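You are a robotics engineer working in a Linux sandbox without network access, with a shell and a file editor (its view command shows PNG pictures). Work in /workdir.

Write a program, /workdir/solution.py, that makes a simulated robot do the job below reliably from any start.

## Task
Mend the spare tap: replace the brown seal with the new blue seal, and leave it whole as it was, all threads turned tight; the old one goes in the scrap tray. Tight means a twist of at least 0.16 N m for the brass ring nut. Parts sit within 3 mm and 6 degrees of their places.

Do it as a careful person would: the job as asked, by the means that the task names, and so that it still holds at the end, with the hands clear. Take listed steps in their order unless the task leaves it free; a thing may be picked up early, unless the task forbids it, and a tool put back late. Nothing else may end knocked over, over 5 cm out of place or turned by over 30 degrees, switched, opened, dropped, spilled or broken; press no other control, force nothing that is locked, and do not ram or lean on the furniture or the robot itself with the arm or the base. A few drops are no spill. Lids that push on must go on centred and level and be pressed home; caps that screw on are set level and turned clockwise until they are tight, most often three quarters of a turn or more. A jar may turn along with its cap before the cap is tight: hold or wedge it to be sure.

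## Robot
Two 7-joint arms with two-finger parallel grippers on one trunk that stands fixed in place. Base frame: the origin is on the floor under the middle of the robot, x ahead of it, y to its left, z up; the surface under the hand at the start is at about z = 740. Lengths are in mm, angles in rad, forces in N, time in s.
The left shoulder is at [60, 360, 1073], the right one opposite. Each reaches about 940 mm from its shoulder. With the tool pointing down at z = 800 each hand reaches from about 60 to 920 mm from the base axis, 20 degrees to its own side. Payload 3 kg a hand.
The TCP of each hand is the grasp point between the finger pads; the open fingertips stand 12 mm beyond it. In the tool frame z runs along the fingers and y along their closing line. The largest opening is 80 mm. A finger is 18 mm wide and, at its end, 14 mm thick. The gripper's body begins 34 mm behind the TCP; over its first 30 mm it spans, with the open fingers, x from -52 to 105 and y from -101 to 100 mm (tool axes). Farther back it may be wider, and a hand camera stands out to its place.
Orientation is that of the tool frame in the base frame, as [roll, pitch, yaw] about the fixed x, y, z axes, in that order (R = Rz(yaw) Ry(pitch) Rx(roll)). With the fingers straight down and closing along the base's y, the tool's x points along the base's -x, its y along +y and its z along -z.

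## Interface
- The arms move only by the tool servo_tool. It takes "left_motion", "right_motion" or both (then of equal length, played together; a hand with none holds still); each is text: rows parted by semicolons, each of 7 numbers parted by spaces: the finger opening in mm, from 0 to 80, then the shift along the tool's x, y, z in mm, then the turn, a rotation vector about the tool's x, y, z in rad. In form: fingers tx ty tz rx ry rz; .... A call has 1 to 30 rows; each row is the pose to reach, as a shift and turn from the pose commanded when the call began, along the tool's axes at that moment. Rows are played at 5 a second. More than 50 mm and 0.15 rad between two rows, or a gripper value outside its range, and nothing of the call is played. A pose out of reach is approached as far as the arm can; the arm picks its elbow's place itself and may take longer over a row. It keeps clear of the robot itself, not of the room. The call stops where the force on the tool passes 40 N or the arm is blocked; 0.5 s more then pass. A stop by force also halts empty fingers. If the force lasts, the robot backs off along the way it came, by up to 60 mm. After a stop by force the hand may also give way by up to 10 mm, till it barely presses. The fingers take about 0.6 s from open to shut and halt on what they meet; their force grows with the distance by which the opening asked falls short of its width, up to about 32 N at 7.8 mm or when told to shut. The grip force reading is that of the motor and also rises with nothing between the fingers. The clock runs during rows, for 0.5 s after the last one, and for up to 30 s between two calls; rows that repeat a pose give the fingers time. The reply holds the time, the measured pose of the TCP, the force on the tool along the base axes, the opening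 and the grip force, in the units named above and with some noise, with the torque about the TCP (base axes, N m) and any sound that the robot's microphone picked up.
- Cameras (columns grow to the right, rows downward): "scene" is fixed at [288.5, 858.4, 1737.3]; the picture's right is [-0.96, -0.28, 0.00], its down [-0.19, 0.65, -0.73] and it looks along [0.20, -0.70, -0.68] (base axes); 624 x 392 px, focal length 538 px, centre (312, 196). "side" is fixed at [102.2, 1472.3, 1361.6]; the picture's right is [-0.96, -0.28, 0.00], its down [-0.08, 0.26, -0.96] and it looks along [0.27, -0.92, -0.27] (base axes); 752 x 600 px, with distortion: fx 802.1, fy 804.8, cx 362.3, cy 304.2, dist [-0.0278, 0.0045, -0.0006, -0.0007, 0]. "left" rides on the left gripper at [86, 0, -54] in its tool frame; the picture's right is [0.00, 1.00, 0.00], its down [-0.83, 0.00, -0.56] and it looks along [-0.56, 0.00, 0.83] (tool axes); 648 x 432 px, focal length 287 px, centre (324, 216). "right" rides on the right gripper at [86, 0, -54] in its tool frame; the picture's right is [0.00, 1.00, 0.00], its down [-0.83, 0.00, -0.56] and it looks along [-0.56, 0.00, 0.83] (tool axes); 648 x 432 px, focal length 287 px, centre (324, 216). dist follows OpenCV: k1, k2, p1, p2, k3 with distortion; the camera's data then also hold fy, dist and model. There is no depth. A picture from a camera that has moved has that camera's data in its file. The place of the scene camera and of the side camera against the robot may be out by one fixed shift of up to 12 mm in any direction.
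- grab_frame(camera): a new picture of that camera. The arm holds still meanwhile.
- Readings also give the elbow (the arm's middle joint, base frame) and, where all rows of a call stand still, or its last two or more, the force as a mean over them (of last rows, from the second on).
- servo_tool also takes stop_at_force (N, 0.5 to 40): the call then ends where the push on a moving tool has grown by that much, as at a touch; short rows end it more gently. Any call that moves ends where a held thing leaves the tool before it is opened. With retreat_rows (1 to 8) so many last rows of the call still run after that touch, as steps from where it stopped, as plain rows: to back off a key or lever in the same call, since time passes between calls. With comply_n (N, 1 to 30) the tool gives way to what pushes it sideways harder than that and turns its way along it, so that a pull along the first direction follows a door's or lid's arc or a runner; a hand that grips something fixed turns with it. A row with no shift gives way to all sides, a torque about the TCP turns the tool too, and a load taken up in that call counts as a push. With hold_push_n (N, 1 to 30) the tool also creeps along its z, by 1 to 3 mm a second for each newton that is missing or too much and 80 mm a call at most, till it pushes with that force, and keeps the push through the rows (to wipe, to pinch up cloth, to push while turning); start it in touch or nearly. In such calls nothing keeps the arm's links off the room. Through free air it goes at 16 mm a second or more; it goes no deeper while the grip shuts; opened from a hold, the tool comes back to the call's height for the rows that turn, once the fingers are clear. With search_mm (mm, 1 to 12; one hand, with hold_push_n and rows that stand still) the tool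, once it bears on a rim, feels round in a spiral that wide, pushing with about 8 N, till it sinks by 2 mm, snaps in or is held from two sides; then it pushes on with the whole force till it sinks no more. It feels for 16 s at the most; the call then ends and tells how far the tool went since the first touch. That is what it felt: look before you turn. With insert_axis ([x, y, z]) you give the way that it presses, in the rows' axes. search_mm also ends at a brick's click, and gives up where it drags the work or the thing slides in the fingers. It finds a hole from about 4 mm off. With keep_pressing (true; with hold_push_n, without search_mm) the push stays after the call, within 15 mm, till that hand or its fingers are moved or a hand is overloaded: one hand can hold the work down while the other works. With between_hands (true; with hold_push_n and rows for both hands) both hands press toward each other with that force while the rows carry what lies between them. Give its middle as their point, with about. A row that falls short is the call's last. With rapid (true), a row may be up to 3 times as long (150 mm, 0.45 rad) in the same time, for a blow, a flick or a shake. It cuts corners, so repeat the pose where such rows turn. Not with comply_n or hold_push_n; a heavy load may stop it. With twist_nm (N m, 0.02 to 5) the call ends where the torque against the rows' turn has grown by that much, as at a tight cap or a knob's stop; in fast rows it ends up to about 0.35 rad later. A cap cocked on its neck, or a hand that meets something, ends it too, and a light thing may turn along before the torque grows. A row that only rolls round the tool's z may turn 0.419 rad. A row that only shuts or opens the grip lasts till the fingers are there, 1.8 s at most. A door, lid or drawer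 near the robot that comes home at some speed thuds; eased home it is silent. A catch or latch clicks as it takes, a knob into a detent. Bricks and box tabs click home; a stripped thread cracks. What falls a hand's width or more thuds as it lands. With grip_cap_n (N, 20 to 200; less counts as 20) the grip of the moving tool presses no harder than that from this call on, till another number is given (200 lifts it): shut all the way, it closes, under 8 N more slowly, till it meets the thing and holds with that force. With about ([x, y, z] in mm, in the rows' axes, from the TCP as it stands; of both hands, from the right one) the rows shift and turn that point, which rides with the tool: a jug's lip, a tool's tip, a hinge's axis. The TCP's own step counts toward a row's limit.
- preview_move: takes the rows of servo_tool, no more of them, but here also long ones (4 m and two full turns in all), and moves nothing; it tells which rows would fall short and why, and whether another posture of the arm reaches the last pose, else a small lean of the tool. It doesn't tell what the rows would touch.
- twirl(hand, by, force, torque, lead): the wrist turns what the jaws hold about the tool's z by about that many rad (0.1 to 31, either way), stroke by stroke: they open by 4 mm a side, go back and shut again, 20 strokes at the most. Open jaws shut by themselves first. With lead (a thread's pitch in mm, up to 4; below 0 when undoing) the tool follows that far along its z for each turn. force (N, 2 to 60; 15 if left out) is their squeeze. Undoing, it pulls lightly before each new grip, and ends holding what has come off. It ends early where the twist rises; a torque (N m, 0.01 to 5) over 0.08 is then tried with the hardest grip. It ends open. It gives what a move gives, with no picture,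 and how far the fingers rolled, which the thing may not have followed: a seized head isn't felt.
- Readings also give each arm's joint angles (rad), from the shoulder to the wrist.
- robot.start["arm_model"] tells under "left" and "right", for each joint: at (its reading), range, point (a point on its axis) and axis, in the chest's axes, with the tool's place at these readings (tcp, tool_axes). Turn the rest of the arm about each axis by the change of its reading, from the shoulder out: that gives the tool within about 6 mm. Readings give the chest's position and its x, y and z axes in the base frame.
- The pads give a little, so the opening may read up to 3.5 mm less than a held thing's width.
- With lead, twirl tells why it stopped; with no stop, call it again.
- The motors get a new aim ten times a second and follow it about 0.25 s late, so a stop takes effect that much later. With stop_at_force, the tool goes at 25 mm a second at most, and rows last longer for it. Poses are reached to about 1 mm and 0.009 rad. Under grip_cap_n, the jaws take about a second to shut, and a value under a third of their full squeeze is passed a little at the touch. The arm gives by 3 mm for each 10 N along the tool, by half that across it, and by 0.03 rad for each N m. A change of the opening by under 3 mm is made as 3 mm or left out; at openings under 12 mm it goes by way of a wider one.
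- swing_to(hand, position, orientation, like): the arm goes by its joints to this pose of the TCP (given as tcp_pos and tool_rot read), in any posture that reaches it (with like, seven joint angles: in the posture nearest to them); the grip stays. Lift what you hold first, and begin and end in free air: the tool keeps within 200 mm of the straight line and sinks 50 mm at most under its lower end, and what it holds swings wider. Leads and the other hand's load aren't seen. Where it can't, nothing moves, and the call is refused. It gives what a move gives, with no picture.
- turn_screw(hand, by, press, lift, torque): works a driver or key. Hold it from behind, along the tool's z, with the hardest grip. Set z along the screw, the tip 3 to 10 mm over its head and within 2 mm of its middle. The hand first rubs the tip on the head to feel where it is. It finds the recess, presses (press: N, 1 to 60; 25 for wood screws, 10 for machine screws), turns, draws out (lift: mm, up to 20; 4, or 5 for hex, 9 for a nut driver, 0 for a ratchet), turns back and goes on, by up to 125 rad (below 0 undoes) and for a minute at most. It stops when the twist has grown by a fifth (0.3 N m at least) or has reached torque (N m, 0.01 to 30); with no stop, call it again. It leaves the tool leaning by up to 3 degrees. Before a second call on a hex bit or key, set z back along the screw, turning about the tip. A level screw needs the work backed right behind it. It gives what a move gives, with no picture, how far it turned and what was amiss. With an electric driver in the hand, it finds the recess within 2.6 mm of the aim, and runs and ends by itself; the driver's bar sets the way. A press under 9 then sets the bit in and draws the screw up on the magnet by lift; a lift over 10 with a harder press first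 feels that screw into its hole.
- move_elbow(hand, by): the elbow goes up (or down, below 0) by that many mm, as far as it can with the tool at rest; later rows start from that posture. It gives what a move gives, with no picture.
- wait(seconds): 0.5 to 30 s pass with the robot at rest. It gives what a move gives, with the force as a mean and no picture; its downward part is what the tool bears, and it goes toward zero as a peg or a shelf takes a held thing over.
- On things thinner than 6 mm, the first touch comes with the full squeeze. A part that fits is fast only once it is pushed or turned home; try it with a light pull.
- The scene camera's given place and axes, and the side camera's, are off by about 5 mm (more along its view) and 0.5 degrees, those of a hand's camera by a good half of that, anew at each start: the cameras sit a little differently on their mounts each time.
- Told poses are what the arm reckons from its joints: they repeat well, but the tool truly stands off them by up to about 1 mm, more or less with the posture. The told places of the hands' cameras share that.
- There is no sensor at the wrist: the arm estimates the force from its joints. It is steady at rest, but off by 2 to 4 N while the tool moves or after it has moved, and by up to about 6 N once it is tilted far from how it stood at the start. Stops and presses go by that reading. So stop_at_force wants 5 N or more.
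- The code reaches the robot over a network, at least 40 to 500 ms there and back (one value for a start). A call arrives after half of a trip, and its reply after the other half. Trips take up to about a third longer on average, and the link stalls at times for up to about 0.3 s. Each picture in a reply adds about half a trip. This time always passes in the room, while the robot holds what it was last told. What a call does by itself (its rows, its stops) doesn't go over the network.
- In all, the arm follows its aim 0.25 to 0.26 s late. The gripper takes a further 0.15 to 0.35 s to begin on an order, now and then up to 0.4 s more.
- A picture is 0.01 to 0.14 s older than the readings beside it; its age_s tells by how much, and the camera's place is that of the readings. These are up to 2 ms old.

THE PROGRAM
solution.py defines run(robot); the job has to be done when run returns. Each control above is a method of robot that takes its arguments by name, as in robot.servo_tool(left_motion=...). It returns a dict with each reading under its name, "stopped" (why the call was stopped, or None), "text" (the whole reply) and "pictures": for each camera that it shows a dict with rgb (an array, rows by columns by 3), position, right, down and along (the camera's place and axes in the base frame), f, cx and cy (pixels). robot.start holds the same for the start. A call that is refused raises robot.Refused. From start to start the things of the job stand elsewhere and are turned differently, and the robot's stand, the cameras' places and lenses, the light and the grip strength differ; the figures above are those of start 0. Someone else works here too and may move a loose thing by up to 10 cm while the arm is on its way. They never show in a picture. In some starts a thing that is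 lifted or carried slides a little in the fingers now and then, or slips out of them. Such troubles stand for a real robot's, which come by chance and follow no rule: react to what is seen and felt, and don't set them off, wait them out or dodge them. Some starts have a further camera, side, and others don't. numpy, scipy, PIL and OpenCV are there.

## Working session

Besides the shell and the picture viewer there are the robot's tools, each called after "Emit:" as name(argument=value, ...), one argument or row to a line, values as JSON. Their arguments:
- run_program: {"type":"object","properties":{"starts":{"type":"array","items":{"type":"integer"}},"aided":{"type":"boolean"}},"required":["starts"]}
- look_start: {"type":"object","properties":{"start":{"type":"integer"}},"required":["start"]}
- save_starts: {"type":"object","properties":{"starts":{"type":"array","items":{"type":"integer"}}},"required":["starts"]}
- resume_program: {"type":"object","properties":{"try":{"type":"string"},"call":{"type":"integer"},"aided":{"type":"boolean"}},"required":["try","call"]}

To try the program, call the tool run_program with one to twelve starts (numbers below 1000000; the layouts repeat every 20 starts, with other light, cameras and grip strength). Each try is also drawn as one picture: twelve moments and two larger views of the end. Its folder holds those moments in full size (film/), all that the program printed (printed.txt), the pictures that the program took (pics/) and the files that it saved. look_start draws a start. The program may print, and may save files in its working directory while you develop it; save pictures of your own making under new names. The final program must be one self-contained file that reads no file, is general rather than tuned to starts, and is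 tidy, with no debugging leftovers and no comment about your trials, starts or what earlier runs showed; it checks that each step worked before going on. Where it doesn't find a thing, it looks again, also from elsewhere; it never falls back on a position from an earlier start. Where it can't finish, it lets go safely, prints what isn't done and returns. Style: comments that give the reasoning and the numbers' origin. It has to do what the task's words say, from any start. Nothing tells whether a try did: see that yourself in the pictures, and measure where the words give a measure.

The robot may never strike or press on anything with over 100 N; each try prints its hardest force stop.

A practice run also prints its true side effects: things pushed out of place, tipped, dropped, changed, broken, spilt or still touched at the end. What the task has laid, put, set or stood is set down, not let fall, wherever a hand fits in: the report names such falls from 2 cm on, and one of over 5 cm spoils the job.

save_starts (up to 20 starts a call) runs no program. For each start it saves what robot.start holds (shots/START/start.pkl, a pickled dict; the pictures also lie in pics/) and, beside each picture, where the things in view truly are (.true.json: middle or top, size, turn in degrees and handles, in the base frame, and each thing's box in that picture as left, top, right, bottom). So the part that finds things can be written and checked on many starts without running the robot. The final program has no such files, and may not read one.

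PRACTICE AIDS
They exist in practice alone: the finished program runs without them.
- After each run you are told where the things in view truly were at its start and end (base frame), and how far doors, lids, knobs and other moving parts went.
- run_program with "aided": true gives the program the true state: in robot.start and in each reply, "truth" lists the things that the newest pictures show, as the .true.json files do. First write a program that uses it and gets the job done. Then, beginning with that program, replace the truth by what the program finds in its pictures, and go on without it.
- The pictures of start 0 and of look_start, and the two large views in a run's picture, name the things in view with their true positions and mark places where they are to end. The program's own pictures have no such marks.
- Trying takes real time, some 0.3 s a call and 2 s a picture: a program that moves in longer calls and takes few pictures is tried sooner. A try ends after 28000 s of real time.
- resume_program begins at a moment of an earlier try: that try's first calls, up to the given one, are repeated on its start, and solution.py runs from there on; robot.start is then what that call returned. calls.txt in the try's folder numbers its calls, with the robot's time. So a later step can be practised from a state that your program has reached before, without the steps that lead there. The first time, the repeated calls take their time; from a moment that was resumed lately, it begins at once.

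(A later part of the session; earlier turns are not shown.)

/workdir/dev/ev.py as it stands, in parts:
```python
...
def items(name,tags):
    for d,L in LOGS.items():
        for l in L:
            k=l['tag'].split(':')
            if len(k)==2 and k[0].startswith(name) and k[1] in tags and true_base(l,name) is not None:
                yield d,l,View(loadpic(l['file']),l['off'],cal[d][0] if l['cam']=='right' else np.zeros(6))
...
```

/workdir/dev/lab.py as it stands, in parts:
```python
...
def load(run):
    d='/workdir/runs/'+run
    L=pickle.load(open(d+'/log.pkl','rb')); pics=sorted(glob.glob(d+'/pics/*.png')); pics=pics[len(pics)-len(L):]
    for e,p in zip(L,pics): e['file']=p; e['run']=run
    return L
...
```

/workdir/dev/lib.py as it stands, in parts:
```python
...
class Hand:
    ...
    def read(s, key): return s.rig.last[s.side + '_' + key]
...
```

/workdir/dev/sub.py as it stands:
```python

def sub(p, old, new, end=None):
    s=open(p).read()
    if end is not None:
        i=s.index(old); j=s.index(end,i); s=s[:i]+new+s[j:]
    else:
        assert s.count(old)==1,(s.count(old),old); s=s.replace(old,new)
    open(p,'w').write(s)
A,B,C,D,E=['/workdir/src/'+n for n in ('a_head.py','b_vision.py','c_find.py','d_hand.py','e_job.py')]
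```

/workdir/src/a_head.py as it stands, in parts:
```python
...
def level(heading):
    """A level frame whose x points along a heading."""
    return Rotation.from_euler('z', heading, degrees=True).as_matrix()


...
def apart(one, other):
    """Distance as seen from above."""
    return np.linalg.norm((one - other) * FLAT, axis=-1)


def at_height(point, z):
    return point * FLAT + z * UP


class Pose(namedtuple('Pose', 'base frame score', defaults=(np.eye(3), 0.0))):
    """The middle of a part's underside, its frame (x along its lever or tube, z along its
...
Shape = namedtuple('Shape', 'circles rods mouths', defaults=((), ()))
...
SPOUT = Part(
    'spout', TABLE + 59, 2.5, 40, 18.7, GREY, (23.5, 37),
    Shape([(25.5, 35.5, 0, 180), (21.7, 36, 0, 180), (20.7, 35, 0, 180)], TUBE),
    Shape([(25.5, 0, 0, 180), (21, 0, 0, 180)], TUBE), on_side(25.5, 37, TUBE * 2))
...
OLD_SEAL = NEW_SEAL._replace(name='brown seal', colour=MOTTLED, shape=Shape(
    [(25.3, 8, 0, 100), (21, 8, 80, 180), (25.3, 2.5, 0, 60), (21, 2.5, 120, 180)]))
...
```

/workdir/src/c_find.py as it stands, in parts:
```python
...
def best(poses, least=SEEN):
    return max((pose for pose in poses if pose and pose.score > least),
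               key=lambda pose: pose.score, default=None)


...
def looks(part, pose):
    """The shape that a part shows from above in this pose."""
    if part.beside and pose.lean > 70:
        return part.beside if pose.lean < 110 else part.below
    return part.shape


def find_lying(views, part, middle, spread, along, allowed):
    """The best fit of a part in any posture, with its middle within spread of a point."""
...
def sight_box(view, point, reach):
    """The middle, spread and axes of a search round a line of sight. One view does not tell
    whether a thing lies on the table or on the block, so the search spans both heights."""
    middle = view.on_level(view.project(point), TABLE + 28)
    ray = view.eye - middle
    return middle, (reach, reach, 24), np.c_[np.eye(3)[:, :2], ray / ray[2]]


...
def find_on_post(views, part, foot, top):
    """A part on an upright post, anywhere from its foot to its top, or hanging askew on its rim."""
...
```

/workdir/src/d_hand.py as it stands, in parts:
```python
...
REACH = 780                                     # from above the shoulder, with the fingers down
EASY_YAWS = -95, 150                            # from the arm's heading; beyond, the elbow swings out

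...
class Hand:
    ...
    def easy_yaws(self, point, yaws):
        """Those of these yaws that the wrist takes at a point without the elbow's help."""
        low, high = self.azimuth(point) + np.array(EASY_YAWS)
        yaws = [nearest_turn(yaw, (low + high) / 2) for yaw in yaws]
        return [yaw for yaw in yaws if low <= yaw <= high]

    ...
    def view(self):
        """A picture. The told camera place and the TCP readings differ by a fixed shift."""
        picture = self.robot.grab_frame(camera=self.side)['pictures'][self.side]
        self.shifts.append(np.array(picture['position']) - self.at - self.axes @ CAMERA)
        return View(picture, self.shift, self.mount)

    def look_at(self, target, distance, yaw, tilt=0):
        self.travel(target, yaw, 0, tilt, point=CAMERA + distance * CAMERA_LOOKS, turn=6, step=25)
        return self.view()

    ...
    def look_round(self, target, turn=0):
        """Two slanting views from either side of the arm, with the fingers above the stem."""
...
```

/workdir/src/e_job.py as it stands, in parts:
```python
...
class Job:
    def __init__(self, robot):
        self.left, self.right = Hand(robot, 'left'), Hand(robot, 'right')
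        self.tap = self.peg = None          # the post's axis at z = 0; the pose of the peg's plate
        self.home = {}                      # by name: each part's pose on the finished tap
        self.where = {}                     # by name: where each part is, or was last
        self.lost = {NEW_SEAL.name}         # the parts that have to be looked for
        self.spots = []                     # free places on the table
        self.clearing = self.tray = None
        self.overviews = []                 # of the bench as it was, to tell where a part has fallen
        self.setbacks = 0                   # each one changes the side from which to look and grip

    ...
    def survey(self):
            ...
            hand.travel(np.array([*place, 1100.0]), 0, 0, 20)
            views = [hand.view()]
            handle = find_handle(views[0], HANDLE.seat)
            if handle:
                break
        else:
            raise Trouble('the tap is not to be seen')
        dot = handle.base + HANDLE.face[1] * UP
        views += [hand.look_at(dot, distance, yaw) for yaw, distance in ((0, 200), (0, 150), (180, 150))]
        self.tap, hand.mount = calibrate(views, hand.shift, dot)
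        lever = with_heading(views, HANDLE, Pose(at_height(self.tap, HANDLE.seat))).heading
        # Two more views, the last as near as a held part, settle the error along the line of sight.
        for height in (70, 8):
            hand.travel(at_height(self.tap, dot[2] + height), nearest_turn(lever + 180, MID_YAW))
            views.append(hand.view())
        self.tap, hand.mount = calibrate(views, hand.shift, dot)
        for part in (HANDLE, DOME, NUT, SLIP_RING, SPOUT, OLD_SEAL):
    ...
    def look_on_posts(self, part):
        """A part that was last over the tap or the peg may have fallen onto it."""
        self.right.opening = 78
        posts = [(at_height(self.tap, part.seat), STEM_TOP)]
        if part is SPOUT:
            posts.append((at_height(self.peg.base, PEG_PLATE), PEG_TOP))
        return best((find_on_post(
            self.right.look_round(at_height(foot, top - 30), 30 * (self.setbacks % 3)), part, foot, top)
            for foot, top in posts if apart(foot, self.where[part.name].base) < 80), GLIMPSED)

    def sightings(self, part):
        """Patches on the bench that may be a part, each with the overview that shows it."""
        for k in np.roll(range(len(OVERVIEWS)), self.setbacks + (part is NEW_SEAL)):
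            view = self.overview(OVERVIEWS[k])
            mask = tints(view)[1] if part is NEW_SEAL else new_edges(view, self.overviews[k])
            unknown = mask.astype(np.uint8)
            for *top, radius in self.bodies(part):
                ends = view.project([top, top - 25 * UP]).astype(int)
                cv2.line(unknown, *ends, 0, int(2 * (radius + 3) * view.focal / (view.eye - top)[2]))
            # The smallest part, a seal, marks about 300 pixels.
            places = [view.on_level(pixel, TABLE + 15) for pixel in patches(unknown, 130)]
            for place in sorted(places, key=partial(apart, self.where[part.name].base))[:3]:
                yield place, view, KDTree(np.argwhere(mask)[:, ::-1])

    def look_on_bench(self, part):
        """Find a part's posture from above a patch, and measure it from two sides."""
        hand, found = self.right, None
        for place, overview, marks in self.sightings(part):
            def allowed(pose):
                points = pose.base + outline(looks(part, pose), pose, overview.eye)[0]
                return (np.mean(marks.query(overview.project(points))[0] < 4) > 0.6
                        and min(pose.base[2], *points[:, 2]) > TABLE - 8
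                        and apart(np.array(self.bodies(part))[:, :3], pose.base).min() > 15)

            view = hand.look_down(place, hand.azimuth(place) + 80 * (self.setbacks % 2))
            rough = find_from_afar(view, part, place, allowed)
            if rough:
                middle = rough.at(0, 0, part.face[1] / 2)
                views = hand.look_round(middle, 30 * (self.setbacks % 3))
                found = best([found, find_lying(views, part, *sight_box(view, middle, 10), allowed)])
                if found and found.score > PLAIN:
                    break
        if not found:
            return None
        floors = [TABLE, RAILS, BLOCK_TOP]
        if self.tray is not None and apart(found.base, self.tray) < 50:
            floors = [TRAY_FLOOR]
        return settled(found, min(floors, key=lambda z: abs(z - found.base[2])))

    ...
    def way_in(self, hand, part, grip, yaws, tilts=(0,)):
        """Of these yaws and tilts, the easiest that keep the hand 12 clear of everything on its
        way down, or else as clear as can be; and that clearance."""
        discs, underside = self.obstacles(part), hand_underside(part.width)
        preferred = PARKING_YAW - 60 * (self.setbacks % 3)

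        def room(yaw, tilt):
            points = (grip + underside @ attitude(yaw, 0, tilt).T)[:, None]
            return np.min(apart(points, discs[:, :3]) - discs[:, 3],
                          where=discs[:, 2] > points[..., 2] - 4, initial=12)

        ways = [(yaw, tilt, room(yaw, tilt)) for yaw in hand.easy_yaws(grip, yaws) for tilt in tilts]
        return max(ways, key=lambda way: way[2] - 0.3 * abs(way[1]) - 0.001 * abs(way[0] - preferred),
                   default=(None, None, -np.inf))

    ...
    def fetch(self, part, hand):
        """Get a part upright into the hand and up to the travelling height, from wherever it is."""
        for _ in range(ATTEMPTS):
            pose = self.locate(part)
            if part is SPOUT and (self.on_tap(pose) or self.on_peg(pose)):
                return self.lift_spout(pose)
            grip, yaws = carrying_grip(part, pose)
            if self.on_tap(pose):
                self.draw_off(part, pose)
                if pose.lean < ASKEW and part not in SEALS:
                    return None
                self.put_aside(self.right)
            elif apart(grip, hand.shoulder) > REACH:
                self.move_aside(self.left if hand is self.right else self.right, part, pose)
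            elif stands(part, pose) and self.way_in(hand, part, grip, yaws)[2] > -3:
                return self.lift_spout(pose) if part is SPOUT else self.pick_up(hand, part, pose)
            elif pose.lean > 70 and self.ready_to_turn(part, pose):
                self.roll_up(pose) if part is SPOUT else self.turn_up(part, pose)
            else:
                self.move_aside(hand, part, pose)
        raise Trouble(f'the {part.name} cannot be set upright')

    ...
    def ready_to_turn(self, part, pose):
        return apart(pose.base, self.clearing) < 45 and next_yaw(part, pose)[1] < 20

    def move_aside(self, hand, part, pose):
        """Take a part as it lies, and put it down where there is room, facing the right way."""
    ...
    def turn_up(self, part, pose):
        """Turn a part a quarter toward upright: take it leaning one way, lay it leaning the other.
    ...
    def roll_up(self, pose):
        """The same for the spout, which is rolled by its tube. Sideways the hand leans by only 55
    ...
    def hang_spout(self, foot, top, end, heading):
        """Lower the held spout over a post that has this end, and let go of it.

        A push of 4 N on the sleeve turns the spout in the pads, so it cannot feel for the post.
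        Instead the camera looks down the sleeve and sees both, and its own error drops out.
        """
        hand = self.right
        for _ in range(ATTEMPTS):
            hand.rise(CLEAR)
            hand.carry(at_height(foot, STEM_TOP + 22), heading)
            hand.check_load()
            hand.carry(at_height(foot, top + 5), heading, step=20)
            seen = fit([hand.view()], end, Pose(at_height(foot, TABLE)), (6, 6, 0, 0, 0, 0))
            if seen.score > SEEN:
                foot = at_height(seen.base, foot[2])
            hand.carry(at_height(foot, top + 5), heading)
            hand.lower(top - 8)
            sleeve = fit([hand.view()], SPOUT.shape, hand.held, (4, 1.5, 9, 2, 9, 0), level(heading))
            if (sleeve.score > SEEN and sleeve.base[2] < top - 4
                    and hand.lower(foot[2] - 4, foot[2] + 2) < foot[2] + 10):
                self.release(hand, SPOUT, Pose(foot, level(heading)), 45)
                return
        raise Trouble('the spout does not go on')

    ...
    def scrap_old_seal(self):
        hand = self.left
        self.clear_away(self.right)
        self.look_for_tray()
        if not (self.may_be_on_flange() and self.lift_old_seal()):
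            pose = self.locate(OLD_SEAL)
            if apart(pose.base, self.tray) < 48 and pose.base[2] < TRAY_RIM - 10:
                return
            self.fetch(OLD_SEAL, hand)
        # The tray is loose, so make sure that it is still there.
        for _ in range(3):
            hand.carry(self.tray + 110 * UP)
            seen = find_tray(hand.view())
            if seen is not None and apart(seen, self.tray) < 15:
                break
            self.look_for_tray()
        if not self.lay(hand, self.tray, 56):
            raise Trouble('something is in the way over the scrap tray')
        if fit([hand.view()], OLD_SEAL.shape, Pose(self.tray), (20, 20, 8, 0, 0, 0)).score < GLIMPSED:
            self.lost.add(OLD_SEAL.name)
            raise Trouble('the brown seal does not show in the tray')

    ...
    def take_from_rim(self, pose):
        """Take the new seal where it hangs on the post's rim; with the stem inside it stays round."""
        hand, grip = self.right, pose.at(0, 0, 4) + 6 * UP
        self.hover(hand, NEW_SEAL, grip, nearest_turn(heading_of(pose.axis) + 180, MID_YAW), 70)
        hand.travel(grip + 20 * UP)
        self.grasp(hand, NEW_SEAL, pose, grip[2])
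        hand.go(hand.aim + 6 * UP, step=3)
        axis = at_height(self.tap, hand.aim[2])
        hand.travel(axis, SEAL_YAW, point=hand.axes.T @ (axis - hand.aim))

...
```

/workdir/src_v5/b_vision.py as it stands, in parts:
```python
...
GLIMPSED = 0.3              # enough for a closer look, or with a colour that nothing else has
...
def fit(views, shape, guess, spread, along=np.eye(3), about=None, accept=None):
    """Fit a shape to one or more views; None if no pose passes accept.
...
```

```bash
cd /workdir; cat src/b_vision.py src/c_find.py
```

```text
# --------------------------------------------------------------------------
# Vision: every part is round, so it is found by fitting its circular edges.
# --------------------------------------------------------------------------

FINE, COARSE = 0.8, 1.6     # blur in px for measuring an edge and for finding it
EDGE_FLOOR = 0.3            # gradients below this are wood grain or noise
GRID_LIMIT = 30000          # poses per search, about half a second
SEEN = 0.4                  # a part in plain view scores 0.5 to 0.9, bare wood under 0.3
GLIMPSED = 0.3              # enough for a closer look, or with a colour that nothing else has
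PLAIN = 0.55                # no other posture will beat a fit as good as this


class View:
    """One picture of a hand camera, with the camera's corrected pose."""

    def __init__(self, picture, shift, mount):
        self.rgb = np.asarray(picture['rgb'], np.float32)
        self.focal = float(picture['f'])
        self.centre = np.array([picture['cx'], picture['cy']]) - 0.5
        self.told_eye = np.array(picture['position'], float)
        self.told_frame = np.array([picture[k] for k in ('right', 'down', 'along')], float)
        self.fields = {}
        self.post = None                # the middle of the top of a post that hides things
        self.place(shift, mount)

    def place(self, shift, mount):
        """shift: told camera place against the TCP readings (base axes);
        mount: how the camera sits off its mount (3 mm values, 3 rad values)."""
        self.eye = self.told_eye - shift + mount[:3] @ self.told_frame
        self.frame = Rotation.from_rotvec(mount[3:]).as_matrix().T @ self.told_frame

    def project(self, points):
        local = (np.asarray(points, float) - self.eye) @ self.frame.T
        return self.centre + self.focal * local[..., :2] / np.maximum(local[..., 2:], 1.0)

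    def on_level(self, pixels, z):
        """Where the rays of these pixels meet the height z."""
        flat = (np.asarray(pixels, float) - self.centre) / self.focal
        rays = flat @ self.frame[:2] + self.frame[2]
        return self.eye + rays * (z - self.eye[2]) / np.minimum(rays[..., 2:], -1e-3)

    def shows(self, points):
        """Which points are in the picture, and not behind the post."""
        pixels = self.project(points)
        inside = np.all((pixels > 1) & (pixels < np.array(self.rgb.shape[1::-1]) - 2), axis=-1)
        if self.post is None:
            return inside
        rays, gaps = self.eye - points, self.post - points
        nearest = (gaps * rays)[..., :2].sum(-1) / (rays[..., :2] ** 2).sum(-1)
        share = np.clip(nearest, 0, gaps[..., 2] / rays[..., 2])
        return inside & ((share < 0) | (apart(gaps, share[..., None] * rays) > POST_RADIUS))

    def edges(self, blur):
        """Colour gradient as (cos 2a, sin 2a, 1) * strength, so that its sign does not matter."""
        if blur not in self.fields:
            soft = cv2.GaussianBlur(np.sqrt(self.rgb + 8), (0, 0), blur)
            gx, gy = cv2.Sobel(soft, -1, 1, 0) / 8, cv2.Sobel(soft, -1, 0, 1) / 8
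            xx, yy, xy = (gx * gx).mean(2), (gy * gy).mean(2), (gx * gy).mean(2)
            self.fields[blur] = np.dstack([xx - yy, 2 * xy, xx + yy])
        return self.fields[blur]

    def crossing(self, points, tangents):
        """Pixels of points on an edge, and the edge's normals in the picture."""
        pixels = self.project(points)
        along = self.project(points + 0.1 * tangents) - pixels
        along /= np.linalg.norm(along, axis=-1, keepdims=True) + 1e-9
        return pixels, along[..., ::-1] * [1, -1]

    def support(self, points, tangents, blur=FINE, floor=EDGE_FLOOR):
        """Per point: 1 on a clear edge of the right direction, 0 on a blank, -1 on one across."""
        pixels, normals = self.crossing(points, tangents)
        field = sample(self.edges(blur), pixels)
        return across(field, normals) / (field[..., 2] + floor ** 2)

    def nearest_edge(self, pixels, normals, reach):
        """Per point: the distance in pixels to the best edge along its normal, and its merit."""
        steps = np.arange(-reach - 0.5, reach + 0.6, 0.5)
        field = sample(self.edges(FINE), pixels[:, None] + steps[:, None] * normals[:, None])
        power = np.sqrt(np.maximum(across(field, normals[:, None]), 0))
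        before, here, after = power[:, :-2], power[:, 1:-1], power[:, 2:]
        merit = ((here >= before) & (here > after)) * here / (here + EDGE_FLOOR)
        merit /= 1 + (steps[1:-1] / reach) ** 2
        vertex = 0.25 * (before - after) / np.minimum(before - 2 * here + after, -1e-6)
        best = np.arange(len(merit)), merit.argmax(1)
        return np.c_[steps[1:-1][best[1]] + np.clip(vertex[best], -0.25, 0.25), merit[best]]

    def colour(self, points):
        return np.median(sample(self.rgb, self.project(points[self.shows(points)])), axis=0)


def sample(image, pixels):
    """Bilinear look-up for any array of pixels (remap wants them as a small 2-D grid)."""
    flat = pixels.reshape(-1, 2).astype(np.float32)
    grid = np.vstack([flat, np.zeros((1024 - len(flat) % 1024, 2), np.float32)])
    values = cv2.remap(image, grid.reshape(-1, 1024, 2), None, cv2.INTER_LINEAR)
    return values.reshape(-1, image.shape[2])[:len(flat)].reshape(*pixels.shape[:-1], -1)


def across(field, normals):
    nx, ny = normals[..., 0], normals[..., 1]
    return field[..., 0] * (nx * nx - ny * ny) + field[..., 1] * 2 * nx * ny


def outline(shape, pose, eye):
    """Points (from the pose's base) and tangents of the edges that an eye there sees, and
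    whether each point follows a spin about the axis: circles look the same at any spin."""
    axis, eye = pose.axis, eye - pose.base
    near = unit(np.cross(axis, np.cross(eye, axis)) + 1e-6 * pose.frame[:, 0])
    side = np.cross(axis, near)
    points, tangents, spins = [], [], []
    mouths = [(radius, height, 0, 180) for radius, height, end in shape.mouths
              if end * unit(eye - height * axis) @ axis > 0.2]
    for radius, height, first, last in shape.circles + mouths:
        count = max(3, round((last - first) / 180 * (8 + 0.8 * radius)))
        half = np.radians(first + (last - first) * (np.arange(count) + 0.5) / count)
        angle = np.r_[half, -half][:, None]
        points.append(radius * (np.cos(angle) * near + np.sin(angle) * side) + height * axis)
        tangents.append(np.cos(angle) * side - np.sin(angle) * near)
        spins.append(np.zeros(2 * count))
    # All parts are symmetric in y; on one that lies on its side, y is counted upward.
    frame = pose.frame * [1, np.copysign(1, pose.frame[2, 1]), 1]
    for start, end, radius in shape.rods:
        start, end = frame @ start, frame @ end
        flank = radius * unit(np.cross(end - start, eye - start))
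        for offset in (flank, -flank) if radius else (0,):
            points.append(np.linspace(start, end, 14) + offset)
            tangents.append(np.tile(unit(end - start), (14, 1)))
            spins.append(np.ones(14))
    return np.vstack(points), np.vstack(tangents), np.concatenate(spins)


def fit(views, shape, guess, spread, along=np.eye(3), about=None, accept=None):
    """Fit a shape to one or more views; None if no pose passes accept.

    spread holds six half-ranges: shifts along the columns of `along` (mm), tilts about the
    first two columns of `about` (the same, unless given) and a spin about the shape's own axis
    (degrees). A grid over them finds the likely poses, the best few are drawn onto the edges by
    least squares, and the one with most support is returned.
    """
    spread, about = np.array(spread, float), along if about is None else about
    models = [(view, *outline(shape, guess, view.eye)) for view in views]
    pivot = guess.axis * np.mean([circle[1] for circle in shape.circles] or 0)

    def tilts(states):
        return Rotation.from_rotvec(np.radians(states[:, 3:5]) @ about[:, :2].T).as_matrix()

    def turned(states, vectors, spins):
        angle = np.radians(states[:, 5, None, None]) * spins[:, None]
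        if spread[5]:
            round_axis = np.cross(guess.axis, vectors)
            vectors = (vectors + np.sin(angle) * round_axis
                       + (1 - np.cos(angle)) * np.cross(guess.axis, round_axis))
        return vectors @ tilts(states).transpose(0, 2, 1)

    def moved(states, points, spins):
        shifts = guess.base + pivot + states[:, :3] @ along.T
        return turned(states, points - pivot, spins) + shifts[:, None]

    def support(states, blur, floor, every=1):
        total = 0
        for view, *model in models:
            points, tangents, spins = (values[::every] for values in model)
            where = moved(states, points, spins)
            shown = view.shows(where)
            marks = shown * view.support(where, turned(states, tangents, spins), blur, floor)
            total += marks.sum(1) / np.maximum(shown.sum(1), 0.7 * len(points))
        return total / len(models)

    def slopes(view, points, tangents, spins, state):
        """Pixels and normals of the outline, and how fast it moves across with each value."""
        where = moved(state[None], points, spins)[0]
        pixels, normals = view.crossing(where, turned(state[None], tangents, spins)[0])
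        motion = view.project(moved(state + 0.1 * np.eye(6), points, spins)) - pixels
        return pixels, normals, 10 * (view.shows(where) * (motion * normals).sum(-1)).T

    def refine(state):
        stiffness = np.diag(1 / np.maximum(spread, 1e-3) ** 2)
        for reach in (3, 2, 1.5, 1.5):
            rows = []
            for model in models:
                pixels, normals, slope = slopes(*model, state)
                rows.append(np.c_[slope, model[0].nearest_edge(pixels, normals, reach)])
            rows = np.vstack(rows)
            slope, miss, merit, step = rows[:, :6], rows[:, 6], rows[:, 7], np.zeros(6)
            for _ in range(4):
                weight = 0.3 * merit / (1 + ((miss - slope @ step) / 0.8) ** 2)
                step = np.linalg.solve(slope.T @ (slope * weight[:, None]) + stiffness,
                                       slope.T @ (weight * miss) - stiffness @ state)
            state = state + step
        return state

    def pose_of(state, score):
        spin = Rotation.from_rotvec(np.radians(state[5]) * guess.axis).as_matrix()
        return Pose(moved(state[None], np.zeros((1, 3)), np.zeros(1))[0, 0],
                    tilts(state[None])[0] @ spin @ guess.frame, score)

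    # Grid steps move the outline by about 2 px, the width of a blurred edge.
    speeds = [np.sqrt((slopes(*model, np.zeros(6))[2] ** 2).mean(0)) for model in models]
    steps = spread * np.max(speeds, axis=0) / 2.0
    while np.prod(2 * np.round(steps) + 1) > GRID_LIMIT:
        steps *= 0.93
    ticks = [np.linspace(-half, half, 2 * count + 1) if count else [0.0]
             for half, count in zip(spread, np.round(steps).astype(int))]
    grid = np.stack(np.meshgrid(*ticks, indexing='ij'), -1)
    states = grid.reshape(-1, 6)
    scores = np.concatenate([support(states[k:k + 4000], COARSE, EDGE_FLOOR / 2, 2)
                             for k in range(0, len(states), 4000)]).reshape(grid.shape[:-1])
    peaks = np.flatnonzero(scores == ndimage.maximum_filter(scores, 3))
    states = np.array([refine(states[k]) for k in peaks[np.argsort(-scores.flat[peaks])[:10]]])
    poses = map(pose_of, states, support(states, FINE, EDGE_FLOOR))
    return max(filter(accept, poses), key=lambda pose: pose.score, default=None)


def confirm(view, shape, belief, spread, along=np.eye(3), trust=1.5):
    """The believed pose, unless the picture clearly speaks for another one within spread.

    Dead reckoning from the last grip is finer than a fit (about 1 mm and 2 degrees), so it is
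    kept while the fit stays within trust (mm, and twice as many degrees) of it.
    """
    near = fit([view], shape, belief, np.minimum(spread, 1), along)
    wide = fit([view], shape, belief, spread, along)
    seen = wide if wide.score > near.score + 0.06 else near
    turn = np.degrees(Rotation.from_matrix(seen.frame @ belief.frame.T).magnitude())
    if seen.score < SEEN or max(np.linalg.norm(seen.base - belief.base), turn / 2) < trust:
        return belief._replace(score=seen.score)
    return seen


def best(poses, least=SEEN):
    return max((pose for pose in poses if pose and pose.score > least),
               key=lambda pose: pose.score, default=None)


def with_heading(views, part, pose, spread=180):
    """The pose, spun so that the part's lever or tube lies on the edges in the views."""
    spun = fit(views, Shape([], part.shape.rods), pose, (0, 0, 0, 0, 0, spread))
    return pose._replace(frame=spun.frame)


def circle(radius, count=36):
    angles = np.arange(count) * 2 * np.pi / count
    return radius * np.c_[np.cos(angles), np.sin(angles), np.zeros(count)]


def has_colour(view, part, pose):
    face = pose.base + (circle(part.face[0]) + part.face[1] * UP) @ pose.frame.T
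    if view.shows(face).mean() < 0.4:
        return False
    red, _, blue = view.colour(face)
    return part.colour[0] <= blue / (red + 1) < part.colour[1]


def tints(view):
    """Masks of the red and the blue pixels; the green terms keep orange wood out of the red."""
    red, green, blue = np.moveaxis(cv2.GaussianBlur(view.rgb, (0, 0), 0.7), 2, 0)
    total = red + green + blue + 30
    return ((red - 1.5 * green - np.maximum(green - blue, 0)) / total > 0.07,
            (blue - red) / total > 0.14)


def blobs(mask, least):
    """The pixels (column, row) of each patch of a mask with at least so many."""
    count, labels, stats, _ = cv2.connectedComponentsWithStats(mask.astype(np.uint8))
    return [np.argwhere(labels == k)[:, ::-1] for k in range(1, count) if stats[k, 4] >= least]


def new_edges(view, before):
    """Mask of the edges that an earlier view from the same pose lacks; shadows are too soft to
    count. The arm misses that pose by a pixel or two, which moves the bench but not the fingers."""
    pixels = np.dstack(np.indices(view.rgb.shape[:2])[::-1])
    old = cv2.dilate(before.edges(FINE), np.ones((3, 3)))
    bench = 2 * sample(old, before.project(view.on_level(pixels, TABLE)))
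    fingers = 0.6 * cv2.dilate(old, np.ones((7, 7)))
    mask = view.edges(FINE)[..., 2] > np.maximum(bench, fingers)[..., 2] + EDGE_FLOOR ** 2 / 2
    return ndimage.binary_opening(mask, np.ones((2, 2)))


def patches(mask, least):
    """The middles of the groups of at least so many pixels that lie close together in a mask."""
    groups = [blob[mask[blob[:, 1], blob[:, 0]] > 0]
              for blob in blobs(cv2.dilate(mask, np.ones((9, 9))), least)]
    return [group.mean(0) for group in groups if len(group) >= least]


def find_handle(view, z):
    """The handle with its underside at height z, by the half red, half blue dot on its top."""
    top = z + HANDLE.face[1]
    reds, blues = ([(view.on_level(blob.mean(0), top), len(blob)) for blob in blobs(mask, 6)]
                   for mask in tints(view))
    # The halves' middles lie 5 apart, and the lever points square to the line between them.
    guesses = [Pose(at_height((red + blue) / 2, z), level(heading_of(red - blue) - 90))
               for red, red_area in reds for blue, blue_area in blues
               if 2.5 < apart(red, blue) < 9 and 0.25 < red_area / blue_area < 4]
    # The distance is left free while fitting, as an uncalibrated camera may be 8 off along its view.
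    rays = [Rotation.align_vectors([guess.base + HANDLE.face[1] * UP - view.eye], [UP])[0]
            for guess in guesses]
    pose = best(fit([view], Shape(HANDLE.shape.circles), guess, (2, 2, 8, 0, 0, 0), ray.as_matrix())
                for guess, ray in zip(guesses, rays))
    return pose and pose._replace(
        base=at_height(view.on_level(view.project(pose.base + HANDLE.face[1] * UP), top), z))


def postures(part):
    """The ways in which a part may have come to lie, in groups, the likeliest first: the shape
    that it then shows, its frame, and the three turns that a fit has to allow for."""
    def all_round(shape, roll, pitch, turns):
        return [(shape, frame, turns) for frame in Rotation.from_euler(
            'ZYX', [(heading, pitch, roll) for heading in range(0, 360, 30)], True).as_matrix()]

    ends = [(Shape(shape.circles), roll) for shape, roll in ((part.shape, 0), (part.below, 180))
            if shape]
    if part is SPOUT:
        # Either way up, it rests on its sleeve and on the end of its tube; one may lie higher.
        yield all_round(part.shape, 0, 17, (8, 8, 15)) + all_round(part.below, 180, -14, (8, 8, 15))
        yield [each for pitch in (0, 30) for each in all_round(part.shape, 0, pitch, (10, 8, 15))]
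    else:
        yield [all_round(shape, roll, 0, (5, 5, 0))[0] for shape, roll in ends]
    if part.beside:
        # On its side, a lever or tube dips by about 6 degrees to touch the table.
        sides = [(90, 6), (-90, 6)] if part.shape.rods else [(90, 0)]
        yield [each for side in sides for each in all_round(part.beside, *side, (3, 15, 3))]
    # Propped on something, it may lean by any angle.
    yield [each for shape, roll in ends for lean in (25, 55)
           for each in all_round(shape, roll + lean, 0, (15, 15, 0))]


def looks(part, pose):
    """The shape that a part shows from above in this pose."""
    if part.beside and pose.lean > 70:
        return part.beside if pose.lean < 110 else part.below
    return part.shape


def find_lying(views, part, middle, spread, along, allowed):
    """The best fit of a part in any posture, with its middle within spread of a point."""
    def accept(pose):
        likely = pose.lean > 70 or any(has_colour(view, part, pose) for view in views)
        return likely and allowed(pose)

    found = Pose(middle)
    for group in postures(part):
        for shape, frame, turns in group:
            guess = Pose(middle - part.face[1] / 2 * frame[:, 2], frame)
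            pose = fit(views, shape, guess, (*spread, *turns), along, frame, accept)
            if pose and pose.score > found.score - 0.15:
                if part.shape.rods and not shape.rods:
                    pose = with_heading(views, part, pose)
                pose = fit(views, looks(part, pose), pose, (2, 2, 2, 3, 3, 3), accept=accept)
                if pose and part.shape.rods:
                    # Any ring would pass for the round end, so the lever or tube has to show too.
                    rods = fit(views, Shape([], looks(part, pose).rods[-1:]), pose, (1, 1, 1, 0, 0, 0))
                    pose = pose._replace(score=min(pose.score, rods.score + 0.2))
                found = pose if pose and pose.score > found.score else found
        if found.score > PLAIN:
            break
    return found


def overhang(part):
    """How far the middle of a part's length is from its axis."""
    return max((end[0] for _, end, _ in part.shape.rods), default=0) / 2


def sight_box(view, point, reach):
    """The middle, spread and axes of a search round a line of sight. One view does not tell
    whether a thing lies on the table or on the block, so the search spans both heights."""
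    middle = view.on_level(view.project(point), TABLE + 28)
    ray = view.eye - middle
    return middle, (reach, reach, 24), np.c_[np.eye(3)[:, :2], ray / ray[2]]


def find_from_afar(view, part, place, allowed):
    """The likeliest pose of a part that has been sighted at a place."""
    box = sight_box(view, place, 25 + 1.3 * overhang(part))
    return best([find_lying([view], part, *box, allowed)], GLIMPSED)


def settled(pose, floor):
    """A pose that is nearly flat on a level face, made exact."""
    if pose.lean > ASKEW / 2 or abs(floor - pose.base[2]) > 5:
        return pose
    return Pose(at_height(pose.base, floor), level(pose.heading), pose.score)


def find_on_post(views, part, foot, top):
    """A part on an upright post, anywhere from its foot to its top, or hanging askew on its rim."""
    def accept(pose):
        # Seen edge-on, a circle would fit any straight line.
        return (apart(pose.at(0, 0, part.face[1] / 2), foot) < POST_RADIUS - 2
                and pose.base[2] > foot[2] - 3
                and all(unit(view.eye - pose.base) @ pose.axis > (0.1 if part in SEALS else 0.25)
                        and has_colour(view, part, pose) for view in views))

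    rim = at_height(foot, min(top, POST_TOP))
    for view in views:
        view.post = rim
    circles, span = Shape(part.shape.circles), (top - foot[2]) / 2
    poses = [fit(views, circles, Pose(foot + span * UP), (1, 1, span, 4, 4, 0), accept=accept)]
    poses += [fit(views, circles, Pose(np.maximum(rim, foot) + 3 * UP, leaning(heading, 28)),
                  (12, 12, 12, 16, 16, 0), about=level(heading), accept=accept)
              for heading in range(0, 360, 45)]
    if part.shape.rods:
        poses = [fit(views, part.shape, with_heading(views, part, pose), (1, 1, 3, 3, 3, 3),
                     accept=accept) for pose in poses if pose]
    return best(poses, GLIMPSED if part is NEW_SEAL else SEEN)


def find_tray(view):
    """The middle of the red patch that has the tray's size, or None."""
    for blob in sorted(blobs(tints(view)[0], 800), key=len, reverse=True):
        rim = view.on_level(blob, TRAY_RIM)[:, :2].astype(np.float32)
        middle, sides, _ = cv2.minAreaRect(rim)
        if np.allclose(sorted(sides), TRAY_SIZE, atol=16):
            return np.array([*middle, TRAY_FLOOR])
    return None


def clutter(view, spot):
    """The share of the table round a spot that shows edges stronger than wood grain."""
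    points = spot + np.vstack([circle(radius, 2 * radius) for radius in range(5, 56, 5)])
    strength = sample(view.edges(COARSE), view.project(points))[:, 2]
    return np.mean((strength > EDGE_FLOOR ** 2) | ~view.shows(points))


def calibrate(views, shift, guess):
    """The tap's axis and the camera's mount error, from views of the handle from several sides.

    A mount error turns with the hand and the handle does not, which tells the two apart.
    """
    dot = HANDLE.face[1] * UP
    sightings = [(view, find_handle(view, HANDLE.seat)) for view in views]
    sightings = [(view, view.project(pose.base + dot)) for view, pose in sightings
                 if pose and apart(pose.base, guess) < 25]
    if len(sightings) < len(views) - 2:
        raise Trouble('the handle cannot be made out from all sides')

    def misses(values):
        for view, _ in sightings:
            view.place(shift, values[2:])
        point = np.array([*values[:2], HANDLE.seat]) + dot
        pixels = [(view.project(point) - pixel) / 0.7 for view, pixel in sightings]
        # The task puts the mount error at about 3 mm (more along the view) and a quarter degree.
        return np.r_[np.concatenate(pixels), values[2:] / [2.5, 2.5, 5, 0.004, 0.004, 0.004]]

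    values = least_squares(misses, np.r_[guess[:2], np.zeros(6)], x_scale=[1] * 5 + [0.003] * 3).x
    return np.array([*values[:2], 0.0]), values[2:]
```

```bash
cd /workdir; python dev/mk.py; awk 'length>100{print FILENAME":"FNR": "length}' src/*.py; python -m pyflakes solution.py 2>&1 | head; python - <<'E'
import re,ast
s=open('solution.py').read()
t=ast.parse(s)
names=set()
for n in ast.walk(t):
    if isinstance(n,(ast.FunctionDef,ast.ClassDef)): names.add(n.name)
for n in t.body:
    if isinstance(n,ast.Assign):
        for x in ast.walk(n.targets[0]):
            if isinstance(x,ast.Name): names.add(x.id)
for k in sorted(names):
    c=len(re.findall(r'\b'+k+r'\b',s))
    if c<2: print(k,c)
E
cat dev/spy.py; ls runs | tail -20
```

```text
src/c_find.py:83: 101
src/c_find.py:140: 103
src/d_hand.py:14: 102
src/e_job.py:90: 101
src/e_job.py:110: 105
src/e_job.py:179: 104
src/e_job.py:190: 101
src/e_job.py:211: 101
src/e_job.py:255: 101
src/e_job.py:256: 102
src/e_job.py:620: 101
src/e_job.py:707: 102
src/e_job.py:721: 102
python3.13: No module named pyflakes


# ======================= development wrapper (not part of the program) =======================
import sys as _sys, pickle as _pickle, inspect as _inspect, traceback as _tb, re as _re
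np.set_printoptions(precision=1, suppress=True, linewidth=200)
_run, _Job = run, Job
_S = dict(n=0, truth={}, log=[], job=None, t=0, states={})
_NAMES = {'handle': 'chrome handle', 'dome': 'dome cover', 'ring nut': 'ring nut', 'slip ring': 'slip ring', 'spout': 'swivel spout', 'brown seal': 'brown seal', 'blue seal': 'blue seal'}
def _true(name):
    t = [v for k, v in _S['truth'].items() if _NAMES[name] in k]
    if not t: return None
    t = t[0]; c = np.array(t['centre'], float)
    b = c - {'handle': 37.2, 'spout': 78.2}.get(name, 0) * toward(t['yaw']) - UP * {'handle': 18.3, 'spout': 41, 'dome': 12, 'ring nut': 8.5}.get(name, 4)
    if name == 'spout': b = c - leaning(t['yaw'], t['tilt']) @ [78, 0, 41.5]
    return b, t['tilt'], t['yaw']
def _stack():
    f = _sys._getframe(2); out = []
    while f:
        n = f.f_code.co_name
        if n not in ('call', 'play', 'go', 'run', 'attempt', '<listcomp>', '<genexpr>', '<module>', 'f', '_resume') and f.f_code.co_filename == _stack.__code__.co_filename: out.append(n)
        f = f.f_back
    return '/'.join(out[::-1])
class _Spy:
    def __init__(s, robot, trace): s.r, s.trace, s.start, s.Refused = robot, trace, robot.start, robot.Refused
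    def __getattr__(s, tool):
        def f(**kw):
            where = _stack(); job = _S['job']; drop = False
            if tool == 'servo_tool' and DROPS:
                side = 'left' if 'left_motion' in kw else 'right'; h = getattr(job, side)
                rng = _S.setdefault('rng', np.random.default_rng(int(sum(s.start['right_tcp_pos']) * 10 + np.asarray(s.start['pictures']['right']['rgb']).sum() % 1000 if 'pictures' in s.start and s.start['pictures'] else 0)))
                if h.load and where.endswith(('rise', 'travel')) and _S.get('drops', {}).get(h.load[0].name, 0) < 2 and 'put_aside' not in where and 'turn_up' not in where and rng.random() < DROPS * (2 if where.endswith('rise') else 1):
                    rows = kw[side + '_motion'].split('; '); rows = rows[:rng.integers(len(rows)) + 1]; last = rows[-1].split(' ', 1)[1]
                    kw = {side + '_motion': '; '.join(rows + ['%.1f %s' % (min(max(h.gap + 6, 56 if h.load[0] in SEALS else 0), 80), last)] * 4)}; drop = True
                    _S.setdefault('drops', {})[h.load[0].name] = _S.get('drops', {}).get(h.load[0].name, 0) + 1
            r = getattr(s.r, tool)(**kw); _S['n'] += 1
            if drop: r = dict(r, stopped='the held thing left the tool'); print('  DROP @%d' % _S['n'], h.load[0].name, '/'.join(where.split('/')[-3:]), np.round(np.array(r[side + '_tcp_pos']) - job.tap))
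            t = r.get('truth') or []
            if isinstance(t, dict): t = t.get('things', t)
            now = {x['name']: x for x in t}
            if tool == 'grab_frame':
                _S['truth'].update(now); h = getattr(job, kw['camera'], None)
                _S['log'].append(dict(n=_S['n'], tag=where, cam=kw['camera'], truth=now, at=h and h.at, axes=h and h.axes, gap=h and h.gap, mount=h and h.mount, shift=h.shift if h and h.shifts else None, tap=job.tap, load=h and h.load and (h.load[0].name, tuple(h.held))))
                print(_S['n'], where, 'PIC', kw['camera'], file=s.trace)
            elif 'left_tcp_pos' in r:
                side = kw.get('hand') or ('left' if 'left_motion' in kw else 'right'); _S['t'] = r['time']; _S.setdefault('q', []).append((_S['n'], side, r[side + '_joint angles'], r[side + '_elbow'], r[side + '_tcp_pos'], r[side + '_tool_rot']))
                ex = [x for x in r['text'].split('\n') if x and not x.startswith(('left', 'right', 'chest', 'time', 'stopped', 'stops so', 'hardest press'))]
                opts = {k: v for k, v in kw.items() if not k.endswith('motion') and k != 'hand'}
                a = Rotation.from_matrix(Rotation.from_euler('xyz', r[side + '_tool_rot']).as_matrix() @ FINGERS_DOWN).as_euler('ZXY', degrees=True)
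                print(_S['n'], where, side[0], 't%.0f' % r['time'], np.array(r[side + '_tcp_pos']) - (job.tap if job.tap is not None else 0), a, 'F', np.array(r[side + '_force']), 'Tz', r[side + '_torque'][2], 'gap', r[side + '_finger_gap'], 'E%d,%d,%d' % tuple(r[side + '_elbow']), opts or '', _re.sub(r'stopped in row (\d+) \(\w+ hand\): ', r'r\1 ', r['stopped'] or '')[:70], ex or '', file=s.trace)
            s.trace.flush()
            return r
        return f
class Job(_Job):
    def __init__(s, robot):
        _S['job'] = s; _Job.__init__(s, robot)
    def attempt(s, name, step):
        _S['states'][_S['n']] = (name, _dump(s))
        print('##', _S['n'], name, file=_S['trace'])
        return _Job.attempt(s, name, step)
def _dump(s):
    hands = {h.side: dict(aim=h.aim.tolist(), angles=h.angles.tolist(), opening=float(h.opening), shift=h.shift.tolist() if h.shifts else None, mount=h.mount.tolist()) for h in (s.left, s.right)}
    P = lambda p: p and (p.base.tolist(), p.frame.tolist(), float(p.score))
    return dict(hands=hands, tap=None if s.tap is None else s.tap.tolist(), peg=P(s.peg), home={k: P(v) for k, v in s.home.items()}, where={k: P(v) for k, v in s.where.items()}, lost=sorted(s.lost), spots=[x.tolist() for x in s.spots], clearing=None if s.clearing is None else s.clearing.tolist(), tray=None if s.tray is None else s.tray.tolist())
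def _load(s, d):
    P = lambda p: p and Pose(np.array(p[0]), np.array(p[1]), p[2])
    s.tap = np.array(d['tap']); s.peg = P(d['peg']); s.home = {k: P(v) for k, v in d['home'].items()}; s.where = {k: P(v) for k, v in d['where'].items()}; s.lost = set(d['lost']); s.spots = [np.array(x) for x in d['spots']]
    s.clearing = np.array(d.get('clearing') or at_height(s.tap + [*CLEARING[0], 0], TABLE)); s.tray = d.get('tray') and np.array(d['tray'])
    for h in (s.left, s.right):
        e = d['hands'][h.side]; h.aim, h.angles, h.opening, h.mount = np.array(e['aim']), np.array(e['angles']), e['opening'], np.array(e['mount']); h.shifts = [np.array(e['shift'])] * 5 if e['shift'] else []
    import base64
    for data, j in d.get('overviews', []):
        s.overviews.append(View(dict(j, rgb=cv2.imdecode(np.frombuffer(base64.b64decode(data), np.uint8), 1)[:, :, ::-1]), s.right.shift, s.right.mount))
    for h in (s.left, s.right):
        h.robot.start = dict(h.robot.start); h.robot.start[h.side + '_joint angles'] = d['joints'][h.side]
        if 'lostnow' in d:
            h.angles[0] = 72; h.adopt(); h.opening = min(h.gap, 80); s.lost.add(d['lostnow'])
_check = Hand.check_load
def _cl(h):
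    before = h.held; n = _S['n']; _check(h); t = _true(h.load[0].name); A = level(h.angles[0]); p = h.held
    print('     load', h.load[0].name, 'moved', A.T @ (p.base - before.base), 'axis', np.degrees(A.T @ p.axis)[:2], 'head %.1f score %.2f base z %.1f' % (p.heading, p.score, p.base[2]), ('ERR %s true tilt %s yaw %s' % (A.T @ (p.base - t[0]), t[1], t[2])) if t and n != _S['n'] else '', file=_S['trace'])
_cl.__name__ = 'check_load'; Hand.check_load = _cl
_loc = _Job.locate
def _lo(job, part):
    was = part.name in job.lost; p = _loc(job, part)
    if was:
        t = [v for k, v in _S['truth'].items() if _NAMES[part.name] in k]; t = t[0] if t else dict(centre=[0, 0, 0], tilt=-1, yaw=0)
        c = p.at(*{'handle': [37.2, 0, 18.3], 'spout': [78, 0, 41.5]}.get(part.name, [0, 0, part.face[1] / 2]))
        print('  @%d %s at %s err %s lean %.0f/%d head %.0f/%d score %.2f' % (_S['n'], part.name, np.round(p.base - job.tap), c - t['centre'], p.lean, t['tilt'], p.heading, t['yaw'], p.score))
    return p
_lo.__name__ = 'locate'; _Job.locate = _lo
class _Tee:
    def __init__(s, *f): s.f = f
    def write(s, x):
        for f in s.f: f.write(x)
    def flush(s): pass
RESUME = None
DROPS = 0
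def run(robot):
    out = _sys.stdout; _S['trace'] = tr = open('trace.txt', 'w'); _sys.stdout = _Tee(out, tr)
    try:
        spy = _Spy(robot, tr)
        if RESUME is None: _run(spy)
        else: _resume(spy)
    except Exception: _tb.print_exc(file=_sys.stdout)
    finally:
        print('t=%.0f calls=%d' % (_S['t'], _S['n'])); _sys.stdout = out; tr.close(); _pickle.dump(_S['log'], open('log.pkl', 'wb')); _pickle.dump(_S.get('q'), open('q.pkl', 'wb')); _pickle.dump(_S['states'], open('states.pkl', 'wb'))
def _resume(spy):
    n, name, state, last = RESUME; _S['n'] = n
    job = Job(spy); _load(job, state)
    if 'experiment' in globals(): return experiment(job, spy)
    steps = job.steps(); names = [s[0] for s in steps]
    for s in steps[names.index(name):names.index(last) + 1 if last else None]:
        if not job.attempt(*s): print('FAILED', s[0]); break
079_start42
079_start43
079_start46
079_start48
080_start44
080_start45
080_start47
080_start49
080_start50
080_start51
080_start52
080_start53
080_start54
080_start55
081_start47
082_start47
083_start47
084_start45
085_start45
086_start45
```

```bash
cd /workdir; cp -r src src_v6; python - <<'E'
exec(open('dev/sub.py').read())
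sub(C,"""    # The distance is left free while fitting, as an uncalibrated camera may be 8 off along its view.""",
"""    # The fit leaves the distance free, as an uncalibrated camera may be 8 off along its view.""")
sub(C,"""                    rods = fit(views, Shape([], looks(part, pose).rods[-1:]), pose, (1, 1, 1, 0, 0, 0))
                    pose = pose._replace(score=min(pose.score, rods.score + 0.2))""",
"""                    rod = Shape([], looks(part, pose).rods[-1:])
                    shown = fit(views, rod, pose, (1, 1, 1, 0, 0, 0)).score
                    pose = pose._replace(score=min(pose.score, shown + 0.2))""")
sub(D,"""EASY_YAWS = -95, 150                            # from the arm's heading; beyond, the elbow swings out""",
"""EASY_YAWS = -95, 150                            # from the arm's heading; more swings the elbow out""")
sub(E,"""        self.overviews = []                 # of the bench as it was, to tell where a part has fallen""",
"""        self.overviews = []                 # of the bench as it was, to tell where a part fell""")
sub(E,"""        views += [hand.look_at(dot, distance, yaw) for yaw, distance in ((0, 200), (0, 150), (180, 150))]""",
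"""        views += [hand.look_at(dot, *side) for side in ((200, 0), (150, 0), (150, 180))]""")
sub(E,"""        return best((find_on_post(
            self.right.look_round(at_height(foot, top - 30), 30 * (self.setbacks % 3)), part, foot, top)
            for foot, top in posts if apart(foot, self.where[part.name].base) < 80), GLIMPSED)""",
"""        poses = []
        for foot, top in posts:
            if apart(foot, self.where[part.name].base) < 80:
                views = self.right.look_round(at_height(foot, top - 30), 30 * (self.setbacks % 3))
                poses.append(find_on_post(views, part, foot, top))
        return best(poses, GLIMPSED)""")
sub(E,"""                cv2.line(unknown, *ends, 0, int(2 * (radius + 3) * view.focal / (view.eye - top)[2]))""",
"""                thickness = 2 * (radius + 3) * view.focal / (view.eye - top)[2]
                cv2.line(unknown, *ends, 0, int(thickness))""")
sub(E,"""                found = best([found, find_lying(views, part, *sight_box(view, middle, 10), allowed)])""",
"""                box = sight_box(view, middle, 10)
                found = best([found, find_lying(views, part, *box, allowed)])""")
sub(E,"""        ways = [(yaw, tilt, room(yaw, tilt)) for yaw in hand.easy_yaws(grip, yaws) for tilt in tilts]
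        return max(ways, key=lambda way: way[2] - 0.3 * abs(way[1]) - 0.001 * abs(way[0] - preferred),
                   default=(None, None, -np.inf))""",
"""        def merit(way):
            yaw, tilt, clearance = way
            return clearance - 0.3 * abs(tilt) - 0.001 * abs(yaw - preferred)

        ways = [(yaw, tilt, room(yaw, tilt))
                for yaw in hand.easy_yaws(grip, yaws) for tilt in tilts]
        return max(ways, key=merit, default=(None, None, -np.inf))""")
sub(E,"""            elif pose.lean > 70 and self.ready_to_turn(part, pose):
                self.roll_up(pose) if part is SPOUT else self.turn_up(part, pose)
            else:
                self.move_aside(hand, part, pose)""",
"""            elif pose.lean < 70 or not self.ready_to_turn(part, pose):
                self.move_aside(hand, part, pose)
            elif part is SPOUT:
                self.roll_up(pose)
            else:
                self.turn_up(part, pose)""")
sub(E,"""            sleeve = fit([hand.view()], SPOUT.shape, hand.held, (4, 1.5, 9, 2, 9, 0), level(heading))""",
"""            spread = (4, 1.5, 9, 2, 9, 0)
            sleeve = fit([hand.view()], SPOUT.shape, hand.held, spread, level(heading))""")
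sub(E,"""        if fit([hand.view()], OLD_SEAL.shape, Pose(self.tray), (20, 20, 8, 0, 0, 0)).score < GLIMPSED:""",
"""        scrapped = fit([hand.view()], OLD_SEAL.shape, Pose(self.tray), (20, 20, 8, 0, 0, 0))
        if scrapped.score < GLIMPSED:""")
sub(E,'''"""Take the new seal where it hangs on the post's rim; with the stem inside it stays round."""''',
'''"""Take the new seal where it hangs on the post's rim; the stem inside keeps it round."""''')
E
awk 'length>100{print FILENAME":"FNR": "length}' src/*.py; python dev/mk.py spy; cat dev/tru.py; for r in runs/080_start4[4-9] runs/080_start5*; do python - $r <<'E'
import sys,pickle
L=pickle.load(open(sys.argv[1]+'/log.pkl','rb'))
o=[]
for e in L:
    for k,v in e['truth'].items():
        if 'spout' in k and 'swivel' in k: s=v['yaw']
        if 'chrome handle' in k: h=v['yaw']
    if e is L[3]: s0,h0=s,h
print(sys.argv[1],s0,h0,s,h)
E
done
```

```text
import sys,pickle,glob,numpy as np
d=glob.glob('/workdir/runs/'+sys.argv[1]+'*')[0]
L=pickle.load(open(d+'/log.pkl','rb'))
a,b=int(sys.argv[2]),int(sys.argv[3]); key=sys.argv[4]
for e in L:
    if a<=e['n']<=b:
        for k,v in e['truth'].items():
            if key in k: print(e['n'],e['tag'][-40:],k,np.round(np.array(v['centre'])-(e['tap'] if e['tap'] is not None else 0),1),'tilt',v['tilt'],'yaw',v['yaw'])
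runs/080_start44 145.0 -90.0 143.0 -91.0
runs/080_start45 145.0 -90.0 144.0 -90.0
runs/080_start47 145.0 -90.0 145.0 -89.0
runs/080_start49 145.0 -90.0 143.0 -90.0
runs/080_start50 145.0 -90.0 144.0 -89.0
runs/080_start51 145.0 -90.0 -160.0 -91.0
runs/080_start52 145.0 -90.0 145.0 -88.0
runs/080_start53 145.0 -90.0 144.0 -91.0
runs/080_start54 145.0 -90.0 143.0 -90.0
runs/080_start55 145.0 -90.0 144.0 -91.0
```

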